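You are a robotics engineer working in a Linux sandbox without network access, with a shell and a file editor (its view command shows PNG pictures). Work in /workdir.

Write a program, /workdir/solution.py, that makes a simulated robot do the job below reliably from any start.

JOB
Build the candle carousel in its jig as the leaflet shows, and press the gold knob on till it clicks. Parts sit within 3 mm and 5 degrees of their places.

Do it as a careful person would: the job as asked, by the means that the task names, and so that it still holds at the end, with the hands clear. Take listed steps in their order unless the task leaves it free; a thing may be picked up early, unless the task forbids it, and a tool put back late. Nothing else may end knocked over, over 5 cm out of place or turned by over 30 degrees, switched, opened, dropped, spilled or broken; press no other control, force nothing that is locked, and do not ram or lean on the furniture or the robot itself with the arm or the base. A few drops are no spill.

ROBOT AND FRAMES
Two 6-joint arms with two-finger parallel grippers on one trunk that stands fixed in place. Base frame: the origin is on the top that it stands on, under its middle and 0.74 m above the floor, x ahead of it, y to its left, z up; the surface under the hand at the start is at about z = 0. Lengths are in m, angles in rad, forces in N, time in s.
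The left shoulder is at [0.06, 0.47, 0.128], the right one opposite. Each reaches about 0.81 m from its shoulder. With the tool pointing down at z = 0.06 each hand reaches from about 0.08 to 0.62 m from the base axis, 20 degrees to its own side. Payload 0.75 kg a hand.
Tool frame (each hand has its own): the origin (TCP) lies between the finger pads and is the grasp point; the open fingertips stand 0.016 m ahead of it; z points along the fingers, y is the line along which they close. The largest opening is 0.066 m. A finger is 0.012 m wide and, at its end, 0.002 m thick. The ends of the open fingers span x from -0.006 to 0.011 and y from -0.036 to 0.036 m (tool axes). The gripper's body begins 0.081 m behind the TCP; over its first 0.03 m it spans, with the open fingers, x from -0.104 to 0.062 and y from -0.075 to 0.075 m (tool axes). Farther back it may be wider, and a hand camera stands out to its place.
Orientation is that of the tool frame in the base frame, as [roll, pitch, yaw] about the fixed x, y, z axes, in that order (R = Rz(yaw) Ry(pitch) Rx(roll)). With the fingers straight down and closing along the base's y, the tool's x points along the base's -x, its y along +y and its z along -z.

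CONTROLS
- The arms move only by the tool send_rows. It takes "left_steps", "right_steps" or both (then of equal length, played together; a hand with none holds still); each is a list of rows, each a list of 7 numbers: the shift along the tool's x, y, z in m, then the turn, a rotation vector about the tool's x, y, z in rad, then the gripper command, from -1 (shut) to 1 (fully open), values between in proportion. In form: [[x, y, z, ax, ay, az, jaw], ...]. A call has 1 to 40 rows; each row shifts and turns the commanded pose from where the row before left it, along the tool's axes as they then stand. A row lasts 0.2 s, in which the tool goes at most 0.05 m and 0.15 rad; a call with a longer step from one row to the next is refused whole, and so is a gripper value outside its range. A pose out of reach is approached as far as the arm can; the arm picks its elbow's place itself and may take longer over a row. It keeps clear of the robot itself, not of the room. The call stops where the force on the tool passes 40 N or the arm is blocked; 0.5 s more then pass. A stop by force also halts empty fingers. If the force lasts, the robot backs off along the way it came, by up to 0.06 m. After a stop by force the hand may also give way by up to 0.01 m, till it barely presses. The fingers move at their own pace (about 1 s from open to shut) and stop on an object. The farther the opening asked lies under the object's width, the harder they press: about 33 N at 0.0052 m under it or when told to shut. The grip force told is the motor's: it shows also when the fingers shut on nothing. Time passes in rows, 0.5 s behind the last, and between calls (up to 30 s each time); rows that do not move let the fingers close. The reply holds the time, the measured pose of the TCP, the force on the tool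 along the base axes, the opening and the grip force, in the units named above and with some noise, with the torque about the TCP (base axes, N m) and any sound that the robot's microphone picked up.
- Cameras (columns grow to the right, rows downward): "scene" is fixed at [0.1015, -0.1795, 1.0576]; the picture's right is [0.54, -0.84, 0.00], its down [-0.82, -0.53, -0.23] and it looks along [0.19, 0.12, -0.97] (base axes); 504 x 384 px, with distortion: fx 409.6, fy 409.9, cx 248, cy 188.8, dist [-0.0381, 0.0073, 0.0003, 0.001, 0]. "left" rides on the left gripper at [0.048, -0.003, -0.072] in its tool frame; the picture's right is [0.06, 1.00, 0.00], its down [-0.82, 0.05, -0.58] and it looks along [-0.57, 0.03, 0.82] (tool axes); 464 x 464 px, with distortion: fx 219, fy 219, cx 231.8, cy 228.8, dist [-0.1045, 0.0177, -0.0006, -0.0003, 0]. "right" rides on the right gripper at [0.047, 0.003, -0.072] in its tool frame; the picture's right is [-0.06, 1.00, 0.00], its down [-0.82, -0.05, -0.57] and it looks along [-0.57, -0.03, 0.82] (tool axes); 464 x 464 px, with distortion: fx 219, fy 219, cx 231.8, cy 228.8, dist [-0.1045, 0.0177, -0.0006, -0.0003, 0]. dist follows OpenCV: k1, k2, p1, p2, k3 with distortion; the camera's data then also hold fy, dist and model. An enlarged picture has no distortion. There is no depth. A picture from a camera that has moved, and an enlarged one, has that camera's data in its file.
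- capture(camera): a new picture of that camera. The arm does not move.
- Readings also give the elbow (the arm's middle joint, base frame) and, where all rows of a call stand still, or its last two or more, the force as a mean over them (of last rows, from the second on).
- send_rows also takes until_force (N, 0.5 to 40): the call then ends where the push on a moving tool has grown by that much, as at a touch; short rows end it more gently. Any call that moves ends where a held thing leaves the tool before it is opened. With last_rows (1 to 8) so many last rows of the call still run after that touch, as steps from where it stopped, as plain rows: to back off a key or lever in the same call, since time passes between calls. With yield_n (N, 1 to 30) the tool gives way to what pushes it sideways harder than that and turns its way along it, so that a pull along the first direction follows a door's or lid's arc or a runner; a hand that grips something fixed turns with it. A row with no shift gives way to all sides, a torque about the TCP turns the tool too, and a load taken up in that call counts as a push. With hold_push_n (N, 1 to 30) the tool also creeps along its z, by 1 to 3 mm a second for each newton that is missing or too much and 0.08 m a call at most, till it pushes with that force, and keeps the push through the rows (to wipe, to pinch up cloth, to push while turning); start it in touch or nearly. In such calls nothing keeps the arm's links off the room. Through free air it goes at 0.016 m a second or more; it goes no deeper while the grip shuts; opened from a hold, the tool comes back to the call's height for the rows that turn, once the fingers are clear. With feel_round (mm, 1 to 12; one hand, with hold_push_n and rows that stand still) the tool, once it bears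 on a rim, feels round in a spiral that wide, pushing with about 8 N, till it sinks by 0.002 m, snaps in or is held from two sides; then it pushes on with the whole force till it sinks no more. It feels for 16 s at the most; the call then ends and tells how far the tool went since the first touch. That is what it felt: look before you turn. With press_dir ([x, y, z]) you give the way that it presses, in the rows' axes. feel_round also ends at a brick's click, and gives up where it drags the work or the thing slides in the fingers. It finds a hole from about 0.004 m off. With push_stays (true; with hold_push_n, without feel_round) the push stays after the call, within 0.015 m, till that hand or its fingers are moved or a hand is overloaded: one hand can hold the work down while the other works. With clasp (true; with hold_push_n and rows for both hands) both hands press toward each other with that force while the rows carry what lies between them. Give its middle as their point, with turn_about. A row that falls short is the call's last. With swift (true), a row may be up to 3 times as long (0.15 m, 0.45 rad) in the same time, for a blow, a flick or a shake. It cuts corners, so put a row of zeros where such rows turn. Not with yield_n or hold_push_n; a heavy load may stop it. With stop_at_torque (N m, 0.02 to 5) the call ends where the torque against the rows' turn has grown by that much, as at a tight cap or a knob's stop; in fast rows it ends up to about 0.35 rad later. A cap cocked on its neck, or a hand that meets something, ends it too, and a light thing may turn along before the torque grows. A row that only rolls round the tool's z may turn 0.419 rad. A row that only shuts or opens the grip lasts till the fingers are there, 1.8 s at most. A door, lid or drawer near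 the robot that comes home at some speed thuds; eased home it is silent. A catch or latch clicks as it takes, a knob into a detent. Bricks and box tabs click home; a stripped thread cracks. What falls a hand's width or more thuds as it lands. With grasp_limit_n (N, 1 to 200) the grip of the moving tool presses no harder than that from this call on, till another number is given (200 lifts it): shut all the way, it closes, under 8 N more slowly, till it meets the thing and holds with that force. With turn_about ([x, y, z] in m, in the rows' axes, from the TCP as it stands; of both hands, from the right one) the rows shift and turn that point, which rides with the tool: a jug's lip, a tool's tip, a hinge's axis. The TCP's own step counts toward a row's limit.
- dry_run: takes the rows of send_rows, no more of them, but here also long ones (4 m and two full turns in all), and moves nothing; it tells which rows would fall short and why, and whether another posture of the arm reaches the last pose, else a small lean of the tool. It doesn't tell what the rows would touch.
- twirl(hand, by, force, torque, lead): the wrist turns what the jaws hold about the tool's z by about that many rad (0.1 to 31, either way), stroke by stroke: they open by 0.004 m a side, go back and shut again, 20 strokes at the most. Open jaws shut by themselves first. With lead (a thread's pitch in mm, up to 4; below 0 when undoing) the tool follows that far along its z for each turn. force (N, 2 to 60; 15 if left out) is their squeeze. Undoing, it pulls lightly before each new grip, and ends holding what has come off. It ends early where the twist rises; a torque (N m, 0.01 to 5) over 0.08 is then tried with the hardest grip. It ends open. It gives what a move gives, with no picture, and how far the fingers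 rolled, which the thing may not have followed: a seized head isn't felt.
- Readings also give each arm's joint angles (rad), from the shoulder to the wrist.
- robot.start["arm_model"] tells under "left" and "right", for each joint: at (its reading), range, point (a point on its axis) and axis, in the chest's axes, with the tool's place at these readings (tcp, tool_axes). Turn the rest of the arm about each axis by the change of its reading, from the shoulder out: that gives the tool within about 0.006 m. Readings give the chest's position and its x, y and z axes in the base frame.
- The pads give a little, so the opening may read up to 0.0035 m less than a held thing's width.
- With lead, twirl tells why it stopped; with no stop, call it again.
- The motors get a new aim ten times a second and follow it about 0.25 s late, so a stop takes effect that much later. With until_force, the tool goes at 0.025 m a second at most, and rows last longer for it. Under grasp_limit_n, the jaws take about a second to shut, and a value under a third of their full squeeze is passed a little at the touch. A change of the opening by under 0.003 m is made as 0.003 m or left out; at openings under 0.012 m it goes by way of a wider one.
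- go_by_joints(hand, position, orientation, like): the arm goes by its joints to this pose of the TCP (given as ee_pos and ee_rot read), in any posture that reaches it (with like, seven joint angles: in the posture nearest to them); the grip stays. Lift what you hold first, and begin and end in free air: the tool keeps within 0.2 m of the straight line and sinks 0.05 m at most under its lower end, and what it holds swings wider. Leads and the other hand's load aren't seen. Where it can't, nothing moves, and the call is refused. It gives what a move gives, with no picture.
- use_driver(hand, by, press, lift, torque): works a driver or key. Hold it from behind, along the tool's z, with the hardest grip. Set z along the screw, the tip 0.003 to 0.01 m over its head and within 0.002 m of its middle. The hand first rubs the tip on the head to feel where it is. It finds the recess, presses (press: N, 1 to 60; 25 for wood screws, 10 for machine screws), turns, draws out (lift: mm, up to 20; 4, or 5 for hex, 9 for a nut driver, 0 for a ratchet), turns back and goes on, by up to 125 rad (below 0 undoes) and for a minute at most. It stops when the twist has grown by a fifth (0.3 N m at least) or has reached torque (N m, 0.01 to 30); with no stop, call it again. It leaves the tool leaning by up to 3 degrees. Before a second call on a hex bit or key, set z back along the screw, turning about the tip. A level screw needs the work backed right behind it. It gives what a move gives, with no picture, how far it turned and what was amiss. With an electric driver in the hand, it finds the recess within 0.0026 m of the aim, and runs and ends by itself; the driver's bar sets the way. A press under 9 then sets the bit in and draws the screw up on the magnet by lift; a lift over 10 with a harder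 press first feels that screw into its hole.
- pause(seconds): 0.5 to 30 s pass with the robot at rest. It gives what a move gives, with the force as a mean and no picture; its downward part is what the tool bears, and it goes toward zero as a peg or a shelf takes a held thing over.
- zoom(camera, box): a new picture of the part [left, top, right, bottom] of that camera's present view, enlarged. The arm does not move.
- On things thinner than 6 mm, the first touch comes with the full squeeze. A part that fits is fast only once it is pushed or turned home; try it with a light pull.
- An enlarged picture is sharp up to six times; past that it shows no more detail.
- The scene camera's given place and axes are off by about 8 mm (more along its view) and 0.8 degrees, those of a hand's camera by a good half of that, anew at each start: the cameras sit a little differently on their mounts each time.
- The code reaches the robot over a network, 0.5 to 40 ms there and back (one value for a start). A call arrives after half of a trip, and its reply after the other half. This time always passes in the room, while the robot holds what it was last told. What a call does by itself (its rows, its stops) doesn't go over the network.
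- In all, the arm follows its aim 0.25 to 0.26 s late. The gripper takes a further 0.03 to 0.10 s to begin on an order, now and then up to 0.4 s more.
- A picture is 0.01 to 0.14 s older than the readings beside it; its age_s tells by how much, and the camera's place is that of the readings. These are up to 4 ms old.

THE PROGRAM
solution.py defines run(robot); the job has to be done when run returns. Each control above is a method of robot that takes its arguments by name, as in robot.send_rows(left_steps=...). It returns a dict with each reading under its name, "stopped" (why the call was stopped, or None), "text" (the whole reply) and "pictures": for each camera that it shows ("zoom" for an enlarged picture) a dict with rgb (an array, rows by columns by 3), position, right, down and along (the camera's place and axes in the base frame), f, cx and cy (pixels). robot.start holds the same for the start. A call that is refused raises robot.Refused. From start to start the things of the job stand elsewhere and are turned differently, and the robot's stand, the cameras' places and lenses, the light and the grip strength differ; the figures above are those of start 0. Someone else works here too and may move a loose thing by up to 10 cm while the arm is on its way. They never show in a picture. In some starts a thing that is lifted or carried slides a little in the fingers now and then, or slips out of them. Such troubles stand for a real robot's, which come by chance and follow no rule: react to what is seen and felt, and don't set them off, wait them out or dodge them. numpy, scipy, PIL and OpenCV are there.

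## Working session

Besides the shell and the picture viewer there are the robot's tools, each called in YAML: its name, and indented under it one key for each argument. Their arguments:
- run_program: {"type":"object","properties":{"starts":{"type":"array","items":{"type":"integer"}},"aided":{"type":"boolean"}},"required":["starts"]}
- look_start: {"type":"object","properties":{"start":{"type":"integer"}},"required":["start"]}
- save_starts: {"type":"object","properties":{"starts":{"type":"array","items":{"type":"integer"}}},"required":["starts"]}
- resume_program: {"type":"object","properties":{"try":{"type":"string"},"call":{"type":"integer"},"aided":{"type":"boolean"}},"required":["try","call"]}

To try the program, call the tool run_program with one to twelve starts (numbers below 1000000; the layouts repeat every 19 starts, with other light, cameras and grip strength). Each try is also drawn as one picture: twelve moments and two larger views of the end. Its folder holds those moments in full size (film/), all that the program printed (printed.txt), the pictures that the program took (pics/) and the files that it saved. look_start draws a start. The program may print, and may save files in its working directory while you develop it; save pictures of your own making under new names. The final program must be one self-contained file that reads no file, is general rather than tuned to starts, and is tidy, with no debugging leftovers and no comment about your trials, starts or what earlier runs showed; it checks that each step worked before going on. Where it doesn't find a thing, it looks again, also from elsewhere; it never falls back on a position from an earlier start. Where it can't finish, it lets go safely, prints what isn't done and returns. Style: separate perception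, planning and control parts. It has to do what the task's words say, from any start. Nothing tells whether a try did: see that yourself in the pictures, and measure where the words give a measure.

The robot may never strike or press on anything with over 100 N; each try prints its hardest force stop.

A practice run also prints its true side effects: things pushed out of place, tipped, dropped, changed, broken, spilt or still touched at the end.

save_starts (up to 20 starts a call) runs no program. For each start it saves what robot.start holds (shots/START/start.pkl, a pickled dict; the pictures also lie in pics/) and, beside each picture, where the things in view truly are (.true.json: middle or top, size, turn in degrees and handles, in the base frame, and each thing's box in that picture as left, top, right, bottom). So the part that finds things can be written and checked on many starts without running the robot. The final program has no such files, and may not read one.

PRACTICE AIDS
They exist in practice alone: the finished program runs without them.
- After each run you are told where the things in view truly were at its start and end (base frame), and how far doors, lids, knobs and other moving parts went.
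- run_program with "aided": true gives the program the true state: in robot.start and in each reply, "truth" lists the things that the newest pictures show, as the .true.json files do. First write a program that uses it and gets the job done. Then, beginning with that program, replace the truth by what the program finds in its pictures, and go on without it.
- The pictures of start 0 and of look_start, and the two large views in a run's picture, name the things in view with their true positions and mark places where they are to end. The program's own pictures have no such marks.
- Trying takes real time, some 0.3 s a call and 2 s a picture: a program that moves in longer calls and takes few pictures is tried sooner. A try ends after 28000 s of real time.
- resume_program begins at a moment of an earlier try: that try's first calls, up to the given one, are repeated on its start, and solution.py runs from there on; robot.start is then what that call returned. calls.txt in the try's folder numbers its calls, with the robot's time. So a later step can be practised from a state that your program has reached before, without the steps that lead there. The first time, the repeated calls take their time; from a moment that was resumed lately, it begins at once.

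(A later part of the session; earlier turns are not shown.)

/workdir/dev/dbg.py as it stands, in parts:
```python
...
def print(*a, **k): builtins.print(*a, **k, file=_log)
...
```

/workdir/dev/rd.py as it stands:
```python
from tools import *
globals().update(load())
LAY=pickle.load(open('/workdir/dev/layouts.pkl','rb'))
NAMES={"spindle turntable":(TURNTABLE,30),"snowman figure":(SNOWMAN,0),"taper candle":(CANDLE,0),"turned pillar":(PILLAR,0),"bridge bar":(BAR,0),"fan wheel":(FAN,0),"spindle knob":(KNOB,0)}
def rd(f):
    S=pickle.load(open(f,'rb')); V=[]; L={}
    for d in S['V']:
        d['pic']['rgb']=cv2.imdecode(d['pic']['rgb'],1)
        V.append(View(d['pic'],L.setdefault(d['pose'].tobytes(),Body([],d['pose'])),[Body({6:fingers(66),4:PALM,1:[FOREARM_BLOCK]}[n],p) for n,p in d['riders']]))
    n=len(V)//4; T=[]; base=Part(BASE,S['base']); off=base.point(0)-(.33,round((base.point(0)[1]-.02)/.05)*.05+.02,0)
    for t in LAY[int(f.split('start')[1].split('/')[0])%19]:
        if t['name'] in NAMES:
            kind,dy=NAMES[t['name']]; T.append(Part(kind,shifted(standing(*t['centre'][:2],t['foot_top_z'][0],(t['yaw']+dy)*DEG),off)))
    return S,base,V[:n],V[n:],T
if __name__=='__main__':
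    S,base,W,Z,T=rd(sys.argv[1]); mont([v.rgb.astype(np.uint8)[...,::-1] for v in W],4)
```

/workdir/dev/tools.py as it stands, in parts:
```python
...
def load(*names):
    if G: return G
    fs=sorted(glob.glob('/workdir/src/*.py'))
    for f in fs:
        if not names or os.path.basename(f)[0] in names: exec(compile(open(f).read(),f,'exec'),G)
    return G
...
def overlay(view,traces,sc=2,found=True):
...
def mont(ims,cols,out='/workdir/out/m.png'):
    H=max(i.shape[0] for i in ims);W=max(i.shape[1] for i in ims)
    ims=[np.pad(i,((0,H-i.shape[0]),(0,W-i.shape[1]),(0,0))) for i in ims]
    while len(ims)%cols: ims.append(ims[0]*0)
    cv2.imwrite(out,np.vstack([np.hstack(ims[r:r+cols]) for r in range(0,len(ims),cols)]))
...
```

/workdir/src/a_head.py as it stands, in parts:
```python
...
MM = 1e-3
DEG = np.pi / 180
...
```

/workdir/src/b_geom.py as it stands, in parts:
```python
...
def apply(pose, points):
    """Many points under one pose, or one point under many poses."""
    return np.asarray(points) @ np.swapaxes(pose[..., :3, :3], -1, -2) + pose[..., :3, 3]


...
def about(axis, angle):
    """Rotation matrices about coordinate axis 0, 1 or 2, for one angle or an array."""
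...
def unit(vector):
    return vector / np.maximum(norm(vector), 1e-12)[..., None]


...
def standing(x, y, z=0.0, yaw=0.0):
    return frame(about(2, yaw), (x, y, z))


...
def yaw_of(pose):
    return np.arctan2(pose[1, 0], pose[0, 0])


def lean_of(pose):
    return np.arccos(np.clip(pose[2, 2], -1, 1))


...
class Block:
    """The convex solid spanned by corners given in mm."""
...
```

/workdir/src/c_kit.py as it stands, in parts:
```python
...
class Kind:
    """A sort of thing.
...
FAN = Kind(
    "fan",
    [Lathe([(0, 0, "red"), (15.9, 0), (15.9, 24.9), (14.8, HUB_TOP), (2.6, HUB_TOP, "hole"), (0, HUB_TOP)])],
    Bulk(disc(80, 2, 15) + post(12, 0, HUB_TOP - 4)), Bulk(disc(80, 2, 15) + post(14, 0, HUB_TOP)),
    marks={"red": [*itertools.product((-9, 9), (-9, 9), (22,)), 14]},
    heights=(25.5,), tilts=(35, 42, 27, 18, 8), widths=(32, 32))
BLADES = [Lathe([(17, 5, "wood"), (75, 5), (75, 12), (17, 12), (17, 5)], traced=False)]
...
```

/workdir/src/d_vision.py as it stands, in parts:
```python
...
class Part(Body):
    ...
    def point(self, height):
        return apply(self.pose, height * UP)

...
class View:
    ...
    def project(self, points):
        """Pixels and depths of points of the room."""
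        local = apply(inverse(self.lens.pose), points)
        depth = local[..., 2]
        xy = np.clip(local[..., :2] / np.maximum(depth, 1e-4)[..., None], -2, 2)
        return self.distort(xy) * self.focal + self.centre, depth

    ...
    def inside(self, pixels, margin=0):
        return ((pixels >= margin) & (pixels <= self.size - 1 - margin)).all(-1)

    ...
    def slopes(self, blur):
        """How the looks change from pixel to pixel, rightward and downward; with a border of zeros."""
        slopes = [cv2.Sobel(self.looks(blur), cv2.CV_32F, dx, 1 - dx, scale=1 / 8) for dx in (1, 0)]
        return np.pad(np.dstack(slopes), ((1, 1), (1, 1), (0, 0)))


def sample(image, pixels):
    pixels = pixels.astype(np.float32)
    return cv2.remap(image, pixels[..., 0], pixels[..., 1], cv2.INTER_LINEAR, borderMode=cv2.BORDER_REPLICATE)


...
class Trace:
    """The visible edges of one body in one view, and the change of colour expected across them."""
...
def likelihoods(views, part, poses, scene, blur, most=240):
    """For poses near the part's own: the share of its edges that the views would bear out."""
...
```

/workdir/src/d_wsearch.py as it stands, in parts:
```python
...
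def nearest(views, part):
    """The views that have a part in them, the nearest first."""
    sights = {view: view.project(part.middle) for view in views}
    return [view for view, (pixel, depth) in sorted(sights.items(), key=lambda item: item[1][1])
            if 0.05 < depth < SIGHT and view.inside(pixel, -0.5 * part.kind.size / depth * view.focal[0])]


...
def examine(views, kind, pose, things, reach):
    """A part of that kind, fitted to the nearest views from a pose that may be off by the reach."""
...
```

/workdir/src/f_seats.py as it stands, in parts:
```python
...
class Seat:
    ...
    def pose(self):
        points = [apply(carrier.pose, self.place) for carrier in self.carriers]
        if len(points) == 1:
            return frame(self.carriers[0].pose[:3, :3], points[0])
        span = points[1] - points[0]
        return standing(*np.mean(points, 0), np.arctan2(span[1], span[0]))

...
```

```bash
cd /workdir; grep -n -i "mishap\|trouble\|put_away\|release\|fan" runs/028_start18/log.txt | cut -c1-200 | tail -70; ls runs/028_start18 | grep -v fit | head -40; cat dev/sim0.py dev/a1.py
```

```text
563:  fit 230 fitting: fan 0.24 [-0.06  4.18 -0.69  0.14 -0.02  0.02]; lens 0.32 [ 0.3  -0.48  0.5  -0.01  0.13 -0.03]; lens 0.58 [-1.02 -0.85 -0.84 -0.08 -0.09  0.11]; turntable 0.82 [ 0.22  0.05  0.
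564:  fit 231 fitting: fan 0.16 [-0.04  1.88 -1.54 -2.48 -2.11  0.02]; lens 0.41 [-0.62  0.25 -0.43  0.    0.04  0.04]; lens 0.44 [-0.31 -0.08 -0.08 -0.06  0.01  0.08]; turntable 0.82 [ 0.18 -0.06  0.
565:  fit 232 fitting: fan 0.24 [ 0.64 -0.66 -0.65 -1.17 -1.11  0.01]; lens 0.41 [-0.45  0.15 -0.16 -0.02  0.13  0.02]; lens 0.55 [-0.43 -1.04 -1.04 -0.27 -0.06  0.08]; turntable 0.84 [ 0.05 -0.04  0.
566:  fit 233 fitting: fan 0.25 [0.18 0.6  0.17 0.69 0.16 0.  ]; lens 0.43 [-0.19  0.22 -0.03 -0.05  0.08 -0.  ]; lens 0.53 [-0.24 -0.86 -0.25 -0.2  -0.08  0.05]; turntable 0.82 [ 0.04 -0.05  0.06  0.
567:  fit 234 fitting: fan 0.25 [ 0.23 -0.39  0.36 -0.29 -0.57  0.01]; lens 0.43 [-0.44  0.14 -0.1  -0.04  0.12  0.02]; lens 0.55 [-0.39 -1.02 -1.08 -0.27 -0.04  0.08]; turntable 0.86 [ 0.05 -0.05  0.
568:  fit 235 fitting: fan 0.18 [ 1.88 -1.53 -0.43 -1.99 -1.53  0.03]; lens 0.39 [-0.3   0.24 -0.12  0.02  0.12  0.01]; lens 0.51 [-0.64 -1.27 -1.02 -0.24 -0.08  0.1 ]; turntable 0.87 [0.07 0.01 0.21 
569:  fit 236 fitting: fan 0.24 [-1.79  2.35  0.42  1.55  0.79  0.12]; lens 0.36 [ 0.3  -0.61  0.24 -0.    0.15 -0.01]; lens 0.57 [-0.62 -1.02 -1.2  -0.29 -0.08  0.09]; turntable 0.87 [ 0.05  0.02  0.
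570:!!!!! the fan can't be made out in the fingers @ watch call 910
572:  fit 237 fitting: fan 0.30 [ 0.09  1.04 -0.31  0.6   0.29 -0.01]
573:  fit 238 fitting: fan 0.28 [ 0.4   0.24  0.04  0.24 -0.28 -0.  ]
574:  fit 239 fitting: fan 0.29 [ 0.87  0.71  0.61 -0.37 -0.73  0.01]
575:  fit 240 fitting: fan 0.28 [ 0.69  2.06  0.6   0.16 -0.63 -0.09]
576:  fit 241 fitting: fan 0.26 [-0.79  0.66 -0.02 -0.54 -0.45  0.05]
577:  fit 242 fitting: fan 0.31 [ 0.25  0.29 -0.15  1.84  1.17 -0.04]
578:  fit 243 fitting: fan 0.28 [ 0.44  2.06 -0.46 -0.12 -0.44 -0.05]
579:  fit 244 fitting: fan 0.31 [ 0.1   0.09  0.03  0.26 -0.11 -0.01]
580:  fit 245 fitting: fan 0.30 [ 2.14 -1.86 -0.41 -1.67 -1.45  0.03]
581:  fit 246 fitting: fan 0.32 [-0.14  0.79  0.89  2.63  1.78 -0.05]
582:  fit 247 fitting: fan 0.28 [ 1.35  1.   -0.42 -2.38 -2.31 -0.01]
583:!!!!! the fan can't be made out in the fingers @ watch call 917
584:Mishap: the fan can't be made out in the fingers.
587:  fit 248 fitting: fan 0.29 [ 0.27  0.28 -0.26  0.66  0.44 -0.01]
588:  fit 249 fitting: fan 0.32 [ 0.12  1.35 -0.17 -0.41 -0.83  0.01]
589:  fit 250 fitting: fan 0.29 [ 0.64 -0.15  0.65 -0.18 -0.36  0.  ]
590:  fit 251 fitting: fan 0.29 [ 0.86  1.89  0.56  0.26 -0.41 -0.08]
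591:  fit 252 fitting: fan 0.28 [ 1.41  1.68 -1.08  0.6   0.31  0.02]
592:  fit 253 fitting: fan 0.33 [ 0.34  0.27 -0.24  0.99  0.51 -0.01]
593:  fit 254 fitting: fan 0.32 [ 0.08  0.05  0.02  0.23 -0.09 -0.  ]
594:  fit 255 fitting: fan 0.32 [ 0.77 -0.25  0.69  0.08 -0.23 -0.  ]
595:  fit 256 fitting: fan 0.28 [ 2.3   0.49  0.51 -1.3  -1.61 -0.04]
596:  fit 257 fitting: fan 0.23 [ 1.52  0.79 -0.23 -3.13 -2.63  0.03]
597:!!!!! the fan can't be made out in the fingers @ watch call 924
598:> put_away right t=1248 call 926
599:!!!!! there is no place to set the fan down @ put_away call 926
600:> release right t=1251 call 928
633:     fan [482.35 -47.88   1.74] lean 0.6 yaw -0 sup 0.39
649:     fan [481.77 -47.74   2.32] lean 1.2 yaw -0 sup 0.38
651:===== fan right Seat [481.77 -47.74   2.32] -> [ 329.87 -130.13  167.22] tilt 17 merit 3.4 t=1512 call 1111
652:  fit 258 fitting: fan 0.51 [-0.34 -0.28  0.66  0.05  0.16 -0.39]
653:  fit 259 fitting: fan 0.51 [-0.37 -0.35  0.74  0.03  0.15 -0.41]
654:  fit 260 fitting: fan 0.52 [-0.36 -0.37  0.75  0.03  0.15 -0.35]
655:inspect fan [481.4  -48.11   3.07] lean 1.3 yaw -0 sup 0.52 moved 0.9
656:  fit 261 fitting: fan 0.62 [-1.54  0.86  0.38  1.62  5.37  0.01]
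657:inspect fan [479.87 -47.25   3.44] lean 6.8 yaw -0 sup 0.62 moved 1.8
660:  fit 262 fitting: fan 0.57 [-0.2  -0.25 -0.08 -0.21  0.85  0.24]
661:  fit 263 fitting: fan 0.59 [-0.3  -0.22 -0.18 -0.73  1.64  0.38]
662:  fit 264 fitting: fan 0.56 [-0.22 -0.3  -0.09 -0.44  0.94  0.34]
663:inspect fan [479.57 -47.47   3.26] lean 8.3 yaw -0 sup 0.59 moved 0.5
667:  fit 265 fitting: fan 0.56 [ 1.45 -1.23  0.22 -2.14  0.03  0.35]
668:  fit 266 fitting: fan 0.42 [-1.08 -3.92  2.41 -3.41  1.96  0.42]
669:  fit 267 fitting: fan 0.56 [ 0.31 -0.57 -0.06 -1.81  0.02  0.32]
670:  fit 268 fitting: fan 0.44 [-0.14 -2.79  2.7  -3.12  1.6   0.41]
671:  fit 269 fitting: fan 0.19 [-1.7  -2.74  3.36 -0.98  0.71  0.1 ]
672:  fit 270 fitting: fan 0.41 [-1.09 -1.31  1.19 -1.25  2.27  0.56]
674:  fit 271 fitting: fan 0.65 [ 0.66 -1.12 -0.42 -1.72 -1.42  0.03]; lens 0.48 [ 0.25 -0.79 -0.68  0.19  0.05 -0.03]; lens 0.79 [ 0.67 -0.44  0.68  0.05  0.04 -0.01]; turntable 0.64 [ 0.03 -0.06  0.
679:  fit 272 fitting: fan 0.66 [ 0.2  -0.02  0.04 -1.08 -1.72  0.02]; lens 0.49 [-0.16 -0.11 -0.43 -0.03  0.02  0.19]; lens 0.80 [ 0.29 -0.44  0.74  0.08  0.04 -0.01]; turntable 0.62 [ 0.04  0.01 -0.
683:  fit 273 fitting: fan 0.66 [ 1.24 -0.77  0.01 -1.26 -1.75  0.01]; lens 0.51 [ 0.18 -0.59 -0.61  0.19  0.02  0.1 ]; lens 0.80 [ 0.44 -0.73  0.6   0.05  0.05 -0.04]; turntable 0.67 [-0.01 -0.05  0.
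688:  fit 274 fitting: fan 0.67 [ 0.67  0.3  -0.27 -0.91 -1.6  -0.  ]; lens 0.49 [-0.02  0.53 -0.75  0.03 -0.01  0.1 ]; lens 0.75 [ 0.53 -0.58 -0.11  0.03  0.02  0.03]; turntable 0.58 [-0.01 -0.08  0.
691:  fit 275 fitting: fan 0.67 [ 0.6  -0.85  0.62 -1.06 -1.54  0.02]; lens 0.50 [-0.23  0.36 -0.06 -0.05 -0.04  0.04]; lens 0.80 [ 0.28 -0.75  1.17  0.09  0.1   0.  ]; turntable 0.66 [ 0.02 -0.07  0.
694:  fit 276 fitting: fan 0.66 [ 0.43 -0.72 -0.2  -1.17 -1.58  0.  ]; lens 0.51 [-0.47 -0.02 -0.2   0.   -0.03  0.06]; lens 0.79 [ 0.2  -0.52  0.99  0.09  0.02 -0.03]; turntable 0.69 [ 0.02 -0.1   0.
695:  fit 277 fitting: fan 0.67 [-1.09 -2.99  2.56 -5.99  1.79  0.2 ]; lens 0.52 [-0.53  0.05 -0.23 -0.01 -0.04  0.06]; lens 0.80 [ 0.17 -0.59  1.03  0.1   0.03 -0.02]; turntable 0.68 [ 0.   -0.08  0.
698:  fit 278 fitting: fan 0.55 [ 0.6  -0.29 -0.15 -0.4  -0.83 -0.02]; lens 0.49 [-0.09  0.61 -0.66 -0.03  0.02 -0.02]; lens 0.67 [ 0.28 -0.51 -0.7  -0.05 -0.07 -0.05]; turntable 0.60 [ 0.08  0.14  0.
699:  fit 279 fitting: fan 0.54 [ 0.32 -0.26  0.01 -0.43 -0.72 -0.02]; lens 0.49 [-0.09  0.52 -0.68 -0.   -0.    0.03]; lens 0.67 [ 0.24 -0.49 -0.68 -0.04 -0.1  -0.06]; turntable 0.60 [ 0.1   0.19  0.
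700:  fit 280 fitting: fan 0.54 [ 1.    0.24 -0.12  0.83 -1.65 -0.07]; lens 0.49 [-0.08  0.58 -0.67 -0.03  0.02 -0.02]; lens 0.67 [ 0.26 -0.45 -0.74 -0.06 -0.09 -0.06]; turntable 0.60 [ 0.07  0.12  0.
701:  fit 281 fitting: fan 0.20 [ 0.23  0.24 -0.97  0.69 -0.41  0.03]; lens 0.38 [-0.57  0.06 -0.44  0.04 -0.09 -0.03]; lens 0.48 [ 0.14 -0.1  -0.91 -0.12 -0.09 -0.03]; turntable 0.62 [ 0.06  0.15  0.
702:  fit 282 fitting: fan 0.55 [-0.51 -2.06  3.74 -3.83  1.77  0.13]; lens 0.49 [-0.17  0.61 -0.6  -0.04  0.   -0.02]; lens 0.68 [ 0.27 -0.53 -0.67 -0.03 -0.1  -0.06]; turntable 0.60 [ 0.08  0.12  0.
704:> release right t=1616 call 1177
705:  fit 283 fitting: fan 0.67 [-0.66  0.16 -0.33 -1.08 -0.2  -1.5 ]; lens 0.49 [ 0.07  0.31 -1.57  0.14 -0.09  0.13]; lens 0.73 [ 0.34 -0.3  -0.81 -0.15 -0.18 -0.09]; turntable 0.64 [0.38 0.06 0.45 
748:> release right t=1672 call 1231
770:     fan [ 330.14 -129.52  167.45] lean 0.0 yaw 1 sup 0.85 seated
calls.txt
film
film.png
log.txt
pics
printed.txt
round0108.pkl
round1006.pkl
round1058.pkl
round1111.pkl
round1263.pkl
sends.pkl
solution.py
"""offline kinematic harness: python3 sim.py layouts..."""
from tools import *
import traceback
g=load(); globals().update(g)
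LAY=pickle.load(open('/workdir/dev/layouts.pkl','rb'))
YB={0:-.13,11:-.13,18:-.13,4:-.18,15:-.18,7:-.08,13:-.08,2:-.03,6:-.03,12:-.03}
NAMES={"spindle turntable":(TURNTABLE,30),"snowman figure":(SNOWMAN,0),"taper candle":(CANDLE,0),"turned pillar":(PILLAR,0),"bridge bar":(BAR,0),"fan wheel":(FAN,0),"spindle knob":(KNOB,0)}
class Fake:
    class Refused(Exception): pass
    def __init__(s,n):
        s.start=pickle.load(open(f'/workdir/shots/{n}/start.pkl','rb')); s.P={k:pose_in(s.start,k) for k in SHOULDERS}; s.w={k:.066 for k in SHOULDERS}; s.t=0; s.wmin={k:0 for k in SHOULDERS}
    def reply(s):
        r={'stopped':None,'text':'click','t':s.t}
        for k,P in s.P.items(): r.update({k+'_ee_pos':P[:3,3],k+'_ee_rot':Rotation.from_matrix(P[:3,:3]).as_euler('xyz'),k+'_grip_width':s.w[k],k+'_ft_force':[0,0,0],k+'_joint angles':[0]*7})
        return r
    def send_rows(s,left_steps=(),right_steps=(),**o):
        for k,rows in(('left',left_steps),('right',right_steps)):
            for r in rows:
                if norm(r[:3])>.05 or norm(r[3:6])>.15: raise s.Refused(f'row {r}')
                s.P[k]=s.P[k]@frame(turn(r[3:6]),r[:3]); s.w[k]=max((r[6]+1)*.033,s.wmin[k]); s.t+=.2
        s.t+=.5; return s.reply()
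    def go_by_joints(s,hand,position,orientation,**o):
        s.P[hand]=frame(Rotation.from_euler('xyz',orientation).as_matrix(),position); return s.reply()
Hand.play=lambda s,j,w:np.zeros(np.shape(j))
def setup(n,seed=0):
    rng=np.random.default_rng(seed*100+n); robot=Fake(n); b=Bench(robot); yb=YB.get(n,.02)
    for h in b.hands: h.arm.assume(rng.normal(0,1,18)*Arm.DOUBT*.7)
    b.wake(); b.base=Part(BASE,standing(.33,yb,0,BASE_YAW)); b.things=[b.base]
    for t in LAY[n]:
        if t['name'] in NAMES:
            kind,dy=NAMES[t['name']]; b.things.append(Part(kind,standing(*t['centre'][:2],t['foot_top_z'][0],(t['yaw']+dy)*DEG)))
            if kind in(CANDLE,PILLAR): b.things.append(Part(RACK,standing(*t['centre'][:2],0,90*DEG)))
    if len(b.all(SNOWMAN))<3: b.things.append(Part(SNOWMAN,standing(.14,-.06)))
    lf=[t for t in LAY[n] if 'leaflet' in t['name']]
    b.things.append(Part(LEAFLET,standing(*(lf[0]['centre'][:2] if lf else(.679,yb)),0,0)))
    if seed:
        for p in b.things:
            if p.kind in(TURNTABLE,SNOWMAN,BAR,FAN,KNOB) and rng.random()<.5:
                for _ in range(50):
                    q=standing(*(p.point(0)[:2]+rng.uniform(-.07,.07,2)),0,yaw_of(p.pose)+rng.normal(0,.3))
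                    if q[0,3]>.08 and gaps(Bulk(post(p.kind.radius/MM*.85,0,30)),q[None],Bulk.of([(o.kind.bulk,o.pose) for o in b.things if o is not p]+[(POLE,frame())]+[(TURRET,h.arm.root) for h in b.hands]))[0,0]>.02: p.pose=q; break
    b.surveyed=True
    return robot,b
BASE_YAW=0.
COMPLIANCE[:]=0
from rd import *
import sim0 as sim
def bench_of(f):
    S,base,W,Z,T=rd(f); b=Bench(sim.Fake(0))
    for h,(e,m) in zip(b.hands,S['arms']): h.arm.given_mount=m; h.arm.assume(e)
    b.base=base; b.things.append(base); return b,W,Z,T
for f in sys.argv[1:] if __name__=='__main__' else ():
    b,W,Z,T=bench_of(f); t=time.time(); Stocktaking(b,W,Z).take()
    print(f,f'{time.time()-t:.0f}s',' '.join(f"{p.kind.name[:2]}{p.support:.2f}/"+(f"{min(norm(p.point(0)-q.point(0)) for q in T if q.kind is p.kind)/MM:.0f}/{lean_of(p.pose)/DEG:.0f}" if p.kind in KIT else '') for p in b.things if p.kind is not RACK))
```

```bash
cd /workdir; python3 - <<'E'
import cv2,numpy as np
ims=[cv2.imread(f'runs/028_start18/fit{n}.jpg') for n in (229,247,261,271)]
w=max(i.shape[1] for i in ims)
ims=[np.pad(i,((0,0),(0,w-i.shape[1]),(0,0))) for i in ims]
cv2.imwrite('out/m.png',cv2.resize(np.vstack(ims),None,fx=.8,fy=.8))
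E
sed -n 520,562p runs/028_start18/log.txt | grep -v '^  fit' | cut -c1-200
```

```text
watch 0.89 d=0.7 (array([0.94, 9.42]), 'lean 0.2') w=25.4 fz=1.5  t=1160 call 856
    go_on  short 1.1 miss 0.5 load 4.9
watch 0.90 d=1.9 (array([0.66, 0.05]), 'lean 0.1') w=25.4 fz=5.4  t=1168 call 868
> release left t=1168 call 868
confirm 0.95 [ 0.43 -0.01] lean 0.2 t=1177 call 879
===== fan right Seat [ 185.3  -333.23    0.17] -> [ 329.73 -129.57  166.59] tilt 35 merit 2.9 t=1177 call 879
inspect fan [ 185.5  -332.16    0.44] lean 0.1 yaw -1 sup 0.58 moved 1.1
inspect fan [ 185.26 -332.06    0.63] lean 0.1 yaw -1 sup 0.57 moved 0.3
    run  short -0.8 miss 1.8 load 0.0
    run  short -0.2 miss 0.5 load 0.0
inspect fan [ 185.6  -332.32    0.46] lean 0.2 yaw -1 sup 0.62 moved 0.5
    run  short 0.1 miss 1.7 load 0.0
    run  short 0.1 miss 0.8 load 0.0
gripped 30.8 t=1205 call 894
slid 10.7 [ 9.04 -0.55 -5.78  0.3  31.97 -0.36]
watch 0.37 d=10.7 [ 191.67 -335.57  164.76] w=30.6 fz=-3.1  t=1210 call 899
```

View /workdir/out/m.png

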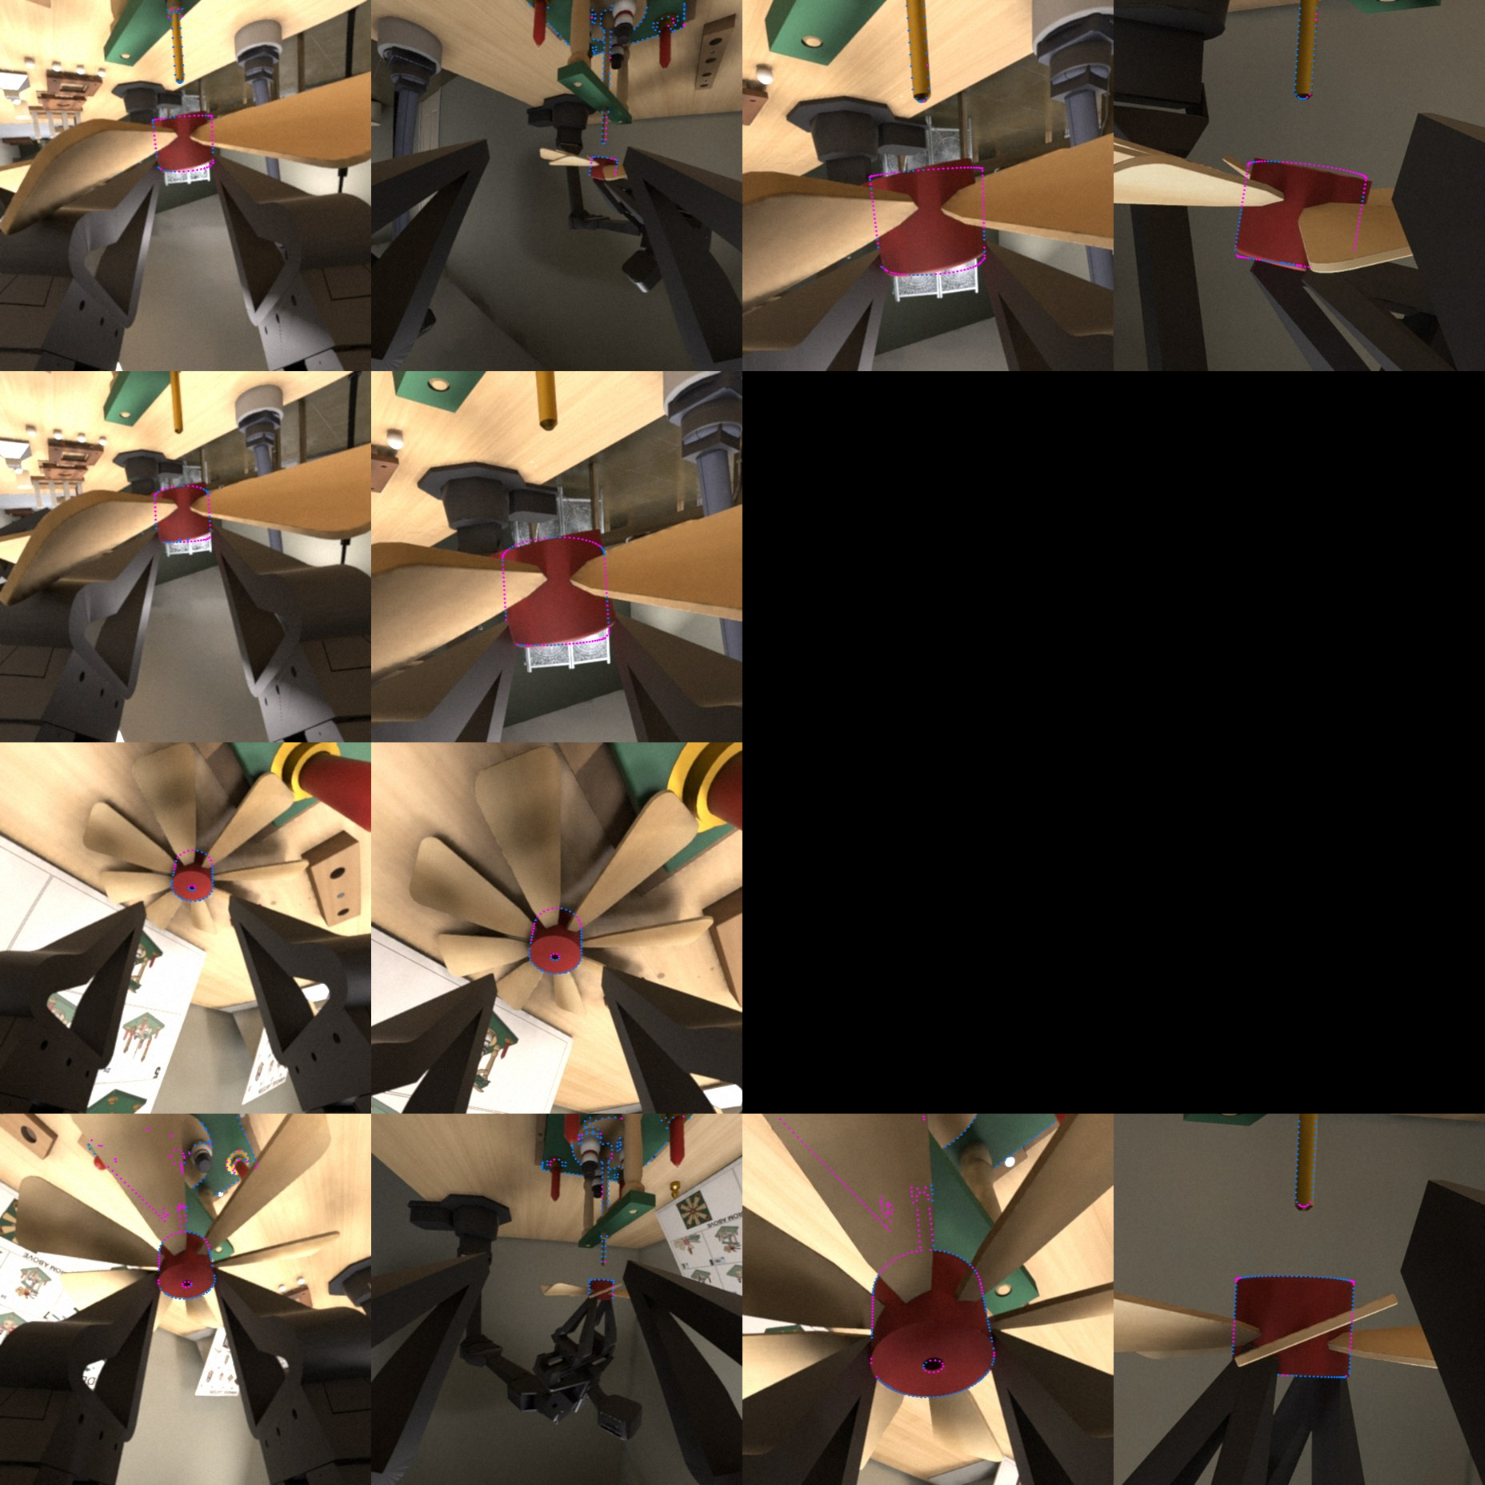

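```bash
cd /workdir/dev; cat rd.py tools.py | head -70; python3 - <<'E'
import pickle
L=pickle.load(open('layouts.pkl','rb'))
print([t for t in L[0] if 'fan' in t['name']])
E
ls ../runs/027_*/round*.pkl ../runs/028_*/round*.pkl | wc -l; nproc
```

```text
from tools import *
globals().update(load())
LAY=pickle.load(open('/workdir/dev/layouts.pkl','rb'))
NAMES={"spindle turntable":(TURNTABLE,30),"snowman figure":(SNOWMAN,0),"taper candle":(CANDLE,0),"turned pillar":(PILLAR,0),"bridge bar":(BAR,0),"fan wheel":(FAN,0),"spindle knob":(KNOB,0)}
def rd(f):
    S=pickle.load(open(f,'rb')); V=[]; L={}
    for d in S['V']:
        d['pic']['rgb']=cv2.imdecode(d['pic']['rgb'],1)
        V.append(View(d['pic'],L.setdefault(d['pose'].tobytes(),Body([],d['pose'])),[Body({6:fingers(66),4:PALM,1:[FOREARM_BLOCK]}[n],p) for n,p in d['riders']]))
    n=len(V)//4; T=[]; base=Part(BASE,S['base']); off=base.point(0)-(.33,round((base.point(0)[1]-.02)/.05)*.05+.02,0)
    for t in LAY[int(f.split('start')[1].split('/')[0])%19]:
        if t['name'] in NAMES:
            kind,dy=NAMES[t['name']]; T.append(Part(kind,shifted(standing(*t['centre'][:2],t['foot_top_z'][0],(t['yaw']+dy)*DEG),off)))
    return S,base,V[:n],V[n:],T
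if __name__=='__main__':
    S,base,W,Z,T=rd(sys.argv[1]); mont([v.rgb.astype(np.uint8)[...,::-1] for v in W],4)
import pickle,sys,os,glob,time,json
G={}
def load(*names):
    if G: return G
    fs=sorted(glob.glob('/workdir/src/*.py'))
    for f in fs:
        if not names or os.path.basename(f)[0] in names: exec(compile(open(f).read(),f,'exec'),G)
    return G
import numpy as np,cv2
np.set_printoptions(precision=2,suppress=True,linewidth=200)
def camT(p):
    M=np.eye(4);R=np.c_[p['right'],p['down'],p['along']];u,_,v=np.linalg.svd(R);M[:3,:3]=u@v;M[:3,3]=p['position'];return M
def overlay(view,traces,sc=2,found=True):
    im=cv2.resize(view.rgb.astype(np.uint8)[...,::-1],None,fx=sc,fy=sc,interpolation=cv2.INTER_CUBIC).copy()
    for t in traces:
        if t.view is not view: continue
        t.update()
        ok=(np.abs(t.misses()[0])<1.2)&(t.weight>.1) if hasattr(t,'found') and found else np.ones(len(t.pixels),bool)
        for p,o,pl in zip(t.pixels,ok,t.plain):
            cv2.circle(im,tuple(int(x) for x in ((p+.5)*sc-.5)*16),int(16*max(1,sc*.6)),((255,255,0) if pl else (255,0,0)) if o else (255,0,255),-1,cv2.LINE_AA,4)
    return im
def mont(ims,cols,out='/workdir/out/m.png'):
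    H=max(i.shape[0] for i in ims);W=max(i.shape[1] for i in ims)
    ims=[np.pad(i,((0,H-i.shape[0]),(0,W-i.shape[1]),(0,0))) for i in ims]
    while len(ims)%cols: ims.append(ims[0]*0)
    cv2.imwrite(out,np.vstack([np.hstack(ims[r:r+cols]) for r in range(0,len(ims),cols)]))
def logpics(run):
    return [e for e in pickle.load(open(f'/workdir/runs/{run}/log.pkl','rb')) if e['tag']=='pic']
def runpic(run,n):
    f=glob.glob(f'/workdir/runs/{run}/pics/{n}*.png')[0]
    p={k:(np.array(v) if isinstance(v,list) else v) for k,v in json.load(open(f[:-4]+'.json')).items()}
    p['rgb']=cv2.imread(f)[...,::-1].copy();return p
def adjust(groups,make,P,keys,reaches=(4,3,2,2,2),sig=1.0):
    """groups: list of (views,scene,[bodies using the shape]); refines P[keys] jointly with poses"""
    from scipy.spatial import cKDTree
    g=G
    for reach in reaches:
        A=np.eye(len(keys))/sig**2;b=np.zeros(len(keys))
        sol=make(P); per=[make({**P,k:P[k]+1e-3}) for k in keys]
        for views,scene,bodies in groups:
            for bd in bodies: bd.solids=sol
            trs=g['fit'](views,scene,(reach,))
            free=list({id(v.lens):v.lens for v in views}.values())+list(scene); free=[f for f in free if f.doubt is not None]
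            n=6*len(free); H=np.zeros((n+len(keys),)*2); h=np.zeros(n+len(keys))
            for i,f in enumerate(free): H[6*i:6*i+6,6*i:6*i+6]=np.diag(f.doubt**-2.)
            for t in trs:
                miss,slope,pts=t.misses(); w=t.weight/(1+(miss/(reach/2.5))**2)**2
                J=np.zeros((len(miss),len(h)))
                for f,sg in((t.body,1),(t.view.lens,-1)):
                    if f in free: i=free.index(f);J[:,6*i:6*i+6]=sg*np.c_[slope,np.cross(pts-f.pose[:3,3],slope)]
                if t.body in bodies:
                    eye=g['apply'](g['inverse'](t.body.pose),t.view.eye); sp=5*max(np.linalg.norm(eye),.08)/t.view.focal[0]
                    E=lambda S:np.vstack([s.edges(eye,sp)[0] for s in S if s.traced])
                    p0=E(sol); p0=p0[cKDTree(p0).query(t.points)[1]]
[{'name': 'fan wheel', 'centre': [0.161, -0.322, 0.013], 'size': [0.164, 0.164, 0.026], 'yaw': -86.0, 'tilt': 0, 'foot_top_z': [0.0, 0.026]}]
35
2
```

```bash
cd /workdir/dev; cat > b1.py <<'E'
from rd import *
def blades(P):
    out=[]
    for k in range(8):
        flat=[(r,s*w,t*P['t']/2) for r,w in ((P['r0'],P['w0']),(P['r1'],P['w1']),(P['r2'],P['w2'])) for s in (-1,1) for t in (-1,1)]
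        out.append(Block((np.array(flat)@about(0,P['p']*DEG).T+(0,0,P['z']))@about(2,k*45*DEG).T,'wood'))
    return out
P=dict(r0=15,w0=5,r1=74,w1=17,r2=81,w2=13,t=2,p=25,z=10)
if __name__=='__main__':
  ims=[]
  for f in sys.argv[1:]:
    S,base,W,Z,T=rd(f); fan=[t for t in T if t.kind is FAN][0]
    p=examine(Z,FAN,fan.pose,[base],.006); print(p.point(0)/MM,p.support,yaw_of(p.pose)/DEG,yaw_of(fan.pose)/DEG)
    vs=nearest(Z,p)[:8]
    res=[]
    for sg in (1,-1):
      for yaw in np.arange(0,45,2.5):
        q=Part(FAN,p.pose@standing(0,0,0,yaw*DEG)); q.solids=blades({**P,'p':sg*25})
        res.append((likelihoods(vs,q,q.pose[None],[base],1.5)[0],sg,yaw))
    s,sg,yaw=max(res); print(s,sg,yaw)
    q=Part(FAN,p.pose@standing(0,0,0,yaw*DEG)); q.solids=FAN.solids+blades({**P,'p':sg*25})
    for v in vs[:3]:
        t=Trace(v,q,[base]); ims.append(overlay(v,[t],1,False))
  mont(ims,3)
E
python3 b1.py ../runs/027_start44/round01*.pkl ../runs/027_start45/round01*.pkl
```

```text
[ 236.71 -269.53   -0.12] 0.5743586774288125 35.82263503533999 38.0
0.25981620081184414 -1 25.0
[ 256.97 -355.06    0.01] 0.5633538835903953 -27.835253086858412 -28.0
0.22999703073206684 -1 22.5
```

View /workdir/out/m.png

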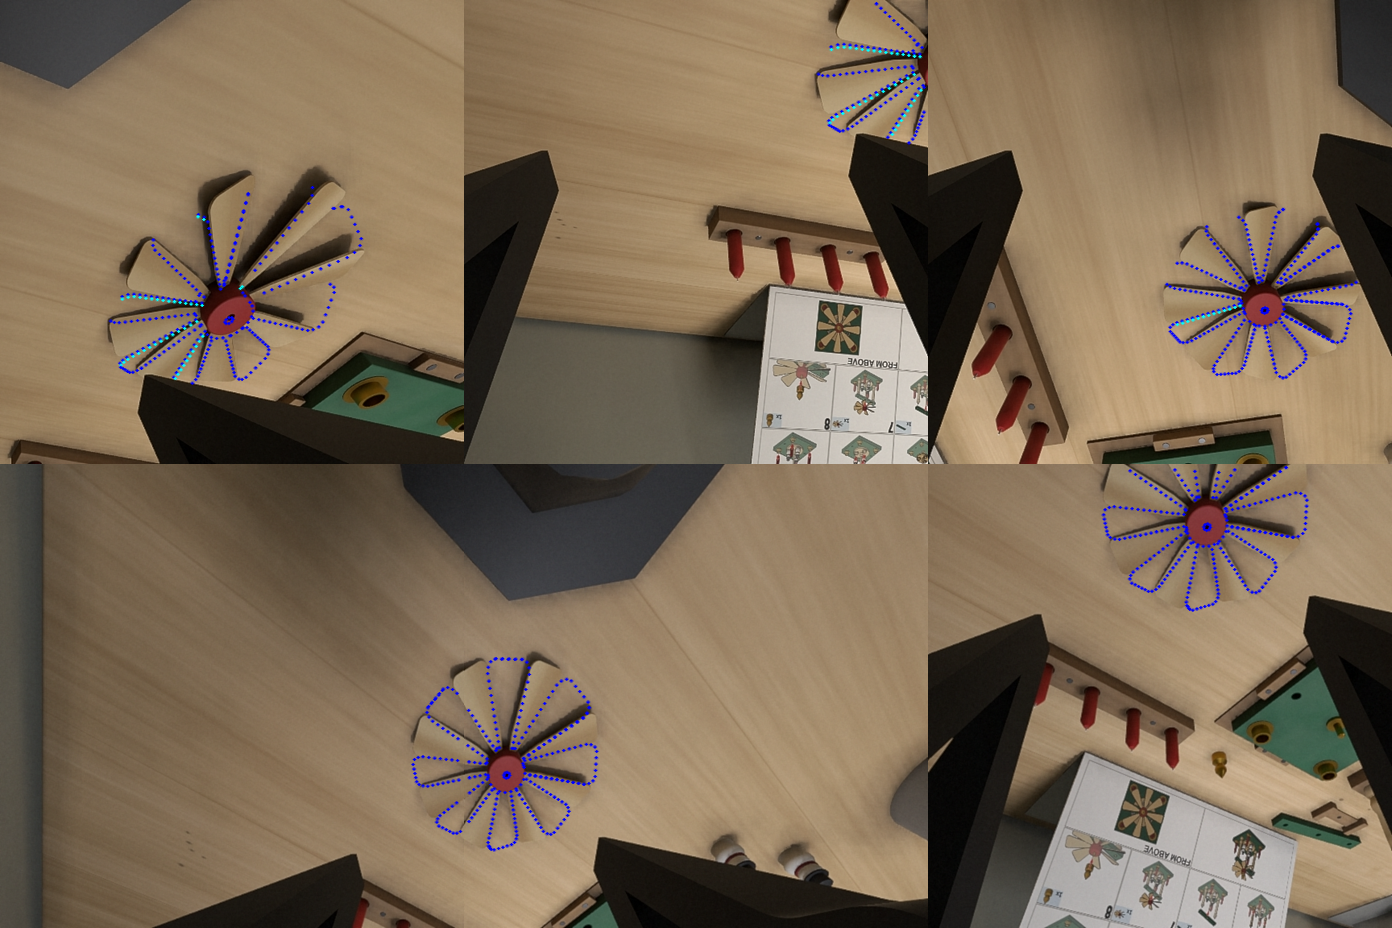

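```bash
cd /workdir/dev; cat > b2.py <<'E'
from rd import *
from scipy.optimize import minimize
D=[]
for f in sys.argv[1:]:
    S,base,W,Z,T=rd(f); fan=[t for t in T if t.kind is FAN][0]
    p=examine(Z,FAN,fan.pose,[base],.006); pose=standing(*p.point(0)[:2],0,yaw_of(fan.pose))
    q=Part(FAN,fan.pose); r=examine(Z,FAN,fan.pose,[base,Part(Kind('b',BLADES,FAN.bulk),p.pose)],.006); print(f'{p.support:.2f} {r.support:.2f}',r.point(0)/MM-p.point(0)/MM,lean_of(r.pose)/DEG)
    D.append((pose,nearest(Z,p)[:8]))
def pts(x):
    z,p,w0,w1,R,yaw=x; u=np.linspace(0,1,14)
    E=[np.c_[22+(R-28)*u,s*(w0+(w1-w0)*u),0*u] for s in(1,-1)]+[np.c_[R+0*u[:5],np.linspace(-.6,.6,5)*w1,0*u[:5]]]
    P=np.vstack(E); Tn=np.vstack([np.tile(e[-1]-e[0],(len(e),1)) for e in E])
    Rs=[about(2,(k*45+yaw)*DEG)@about(0,p*DEG) for k in range(8)]
    return np.vstack([P@r.T+(0,0,z) for r in Rs])*MM,unit(np.vstack([Tn@r.T for r in Rs]))
def score(x,blur):
    P,Tn=pts(x); s=0
    for pose,vs in D:
        for v in vs:
            a=v.project(apply(pose,P))[0]; n=unit(v.project(apply(pose,P+1e-4*Tn))[0]-a)[:,::-1]*(1,-1)
            g=sample(v.slopes(blur),a[None]+1)[0] if 0 else np.stack([sample(np.ascontiguousarray(v.slopes(blur)[...,c]),a[None]+1)[0] for c in(0,3)],-1)
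            s+=np.minimum(np.abs((g*n).sum(1)),.03)[v.inside(a,3)].sum()
    return -s
best=sorted((score(x,1.5),x) for x in itertools.product((8,11,14),(-25,25),(5,),(17,),(81,),np.arange(0,45,4.5)))[:3]
for _,x in best:
    x=minimize(score,x,args=(1.5,),method='Powell',options=dict(xtol=.05,ftol=1e-3)); print(x.x,x.fun)
E
time python3 b2.py ../runs/027_start44/round01*.pkl ../runs/027_start45/round01*.pkl ../runs/027_start46/round01*.pkl
```

```text
0.57 0.65 [ 0.04 -0.   -0.05] 0.054213603248209036
0.56 0.58 [0.11 0.01 0.08] 0.03199148123082097
0.64 0.69 [-0.06 -0.01  0.  ] 0.04376628266453134
[ 9.7  20.67  6.46 15.49 81.43 -0.45] -72.85715409108597
[ 9.78 20.52  6.45 15.6  81.35 -0.41] -72.8619081131448
[  9.94 -53.56   5.95   4.8   30.26  20.89] -93.63891554804982
real	1m46.924s
user	1m46.661s
sys	0m0.368s
```

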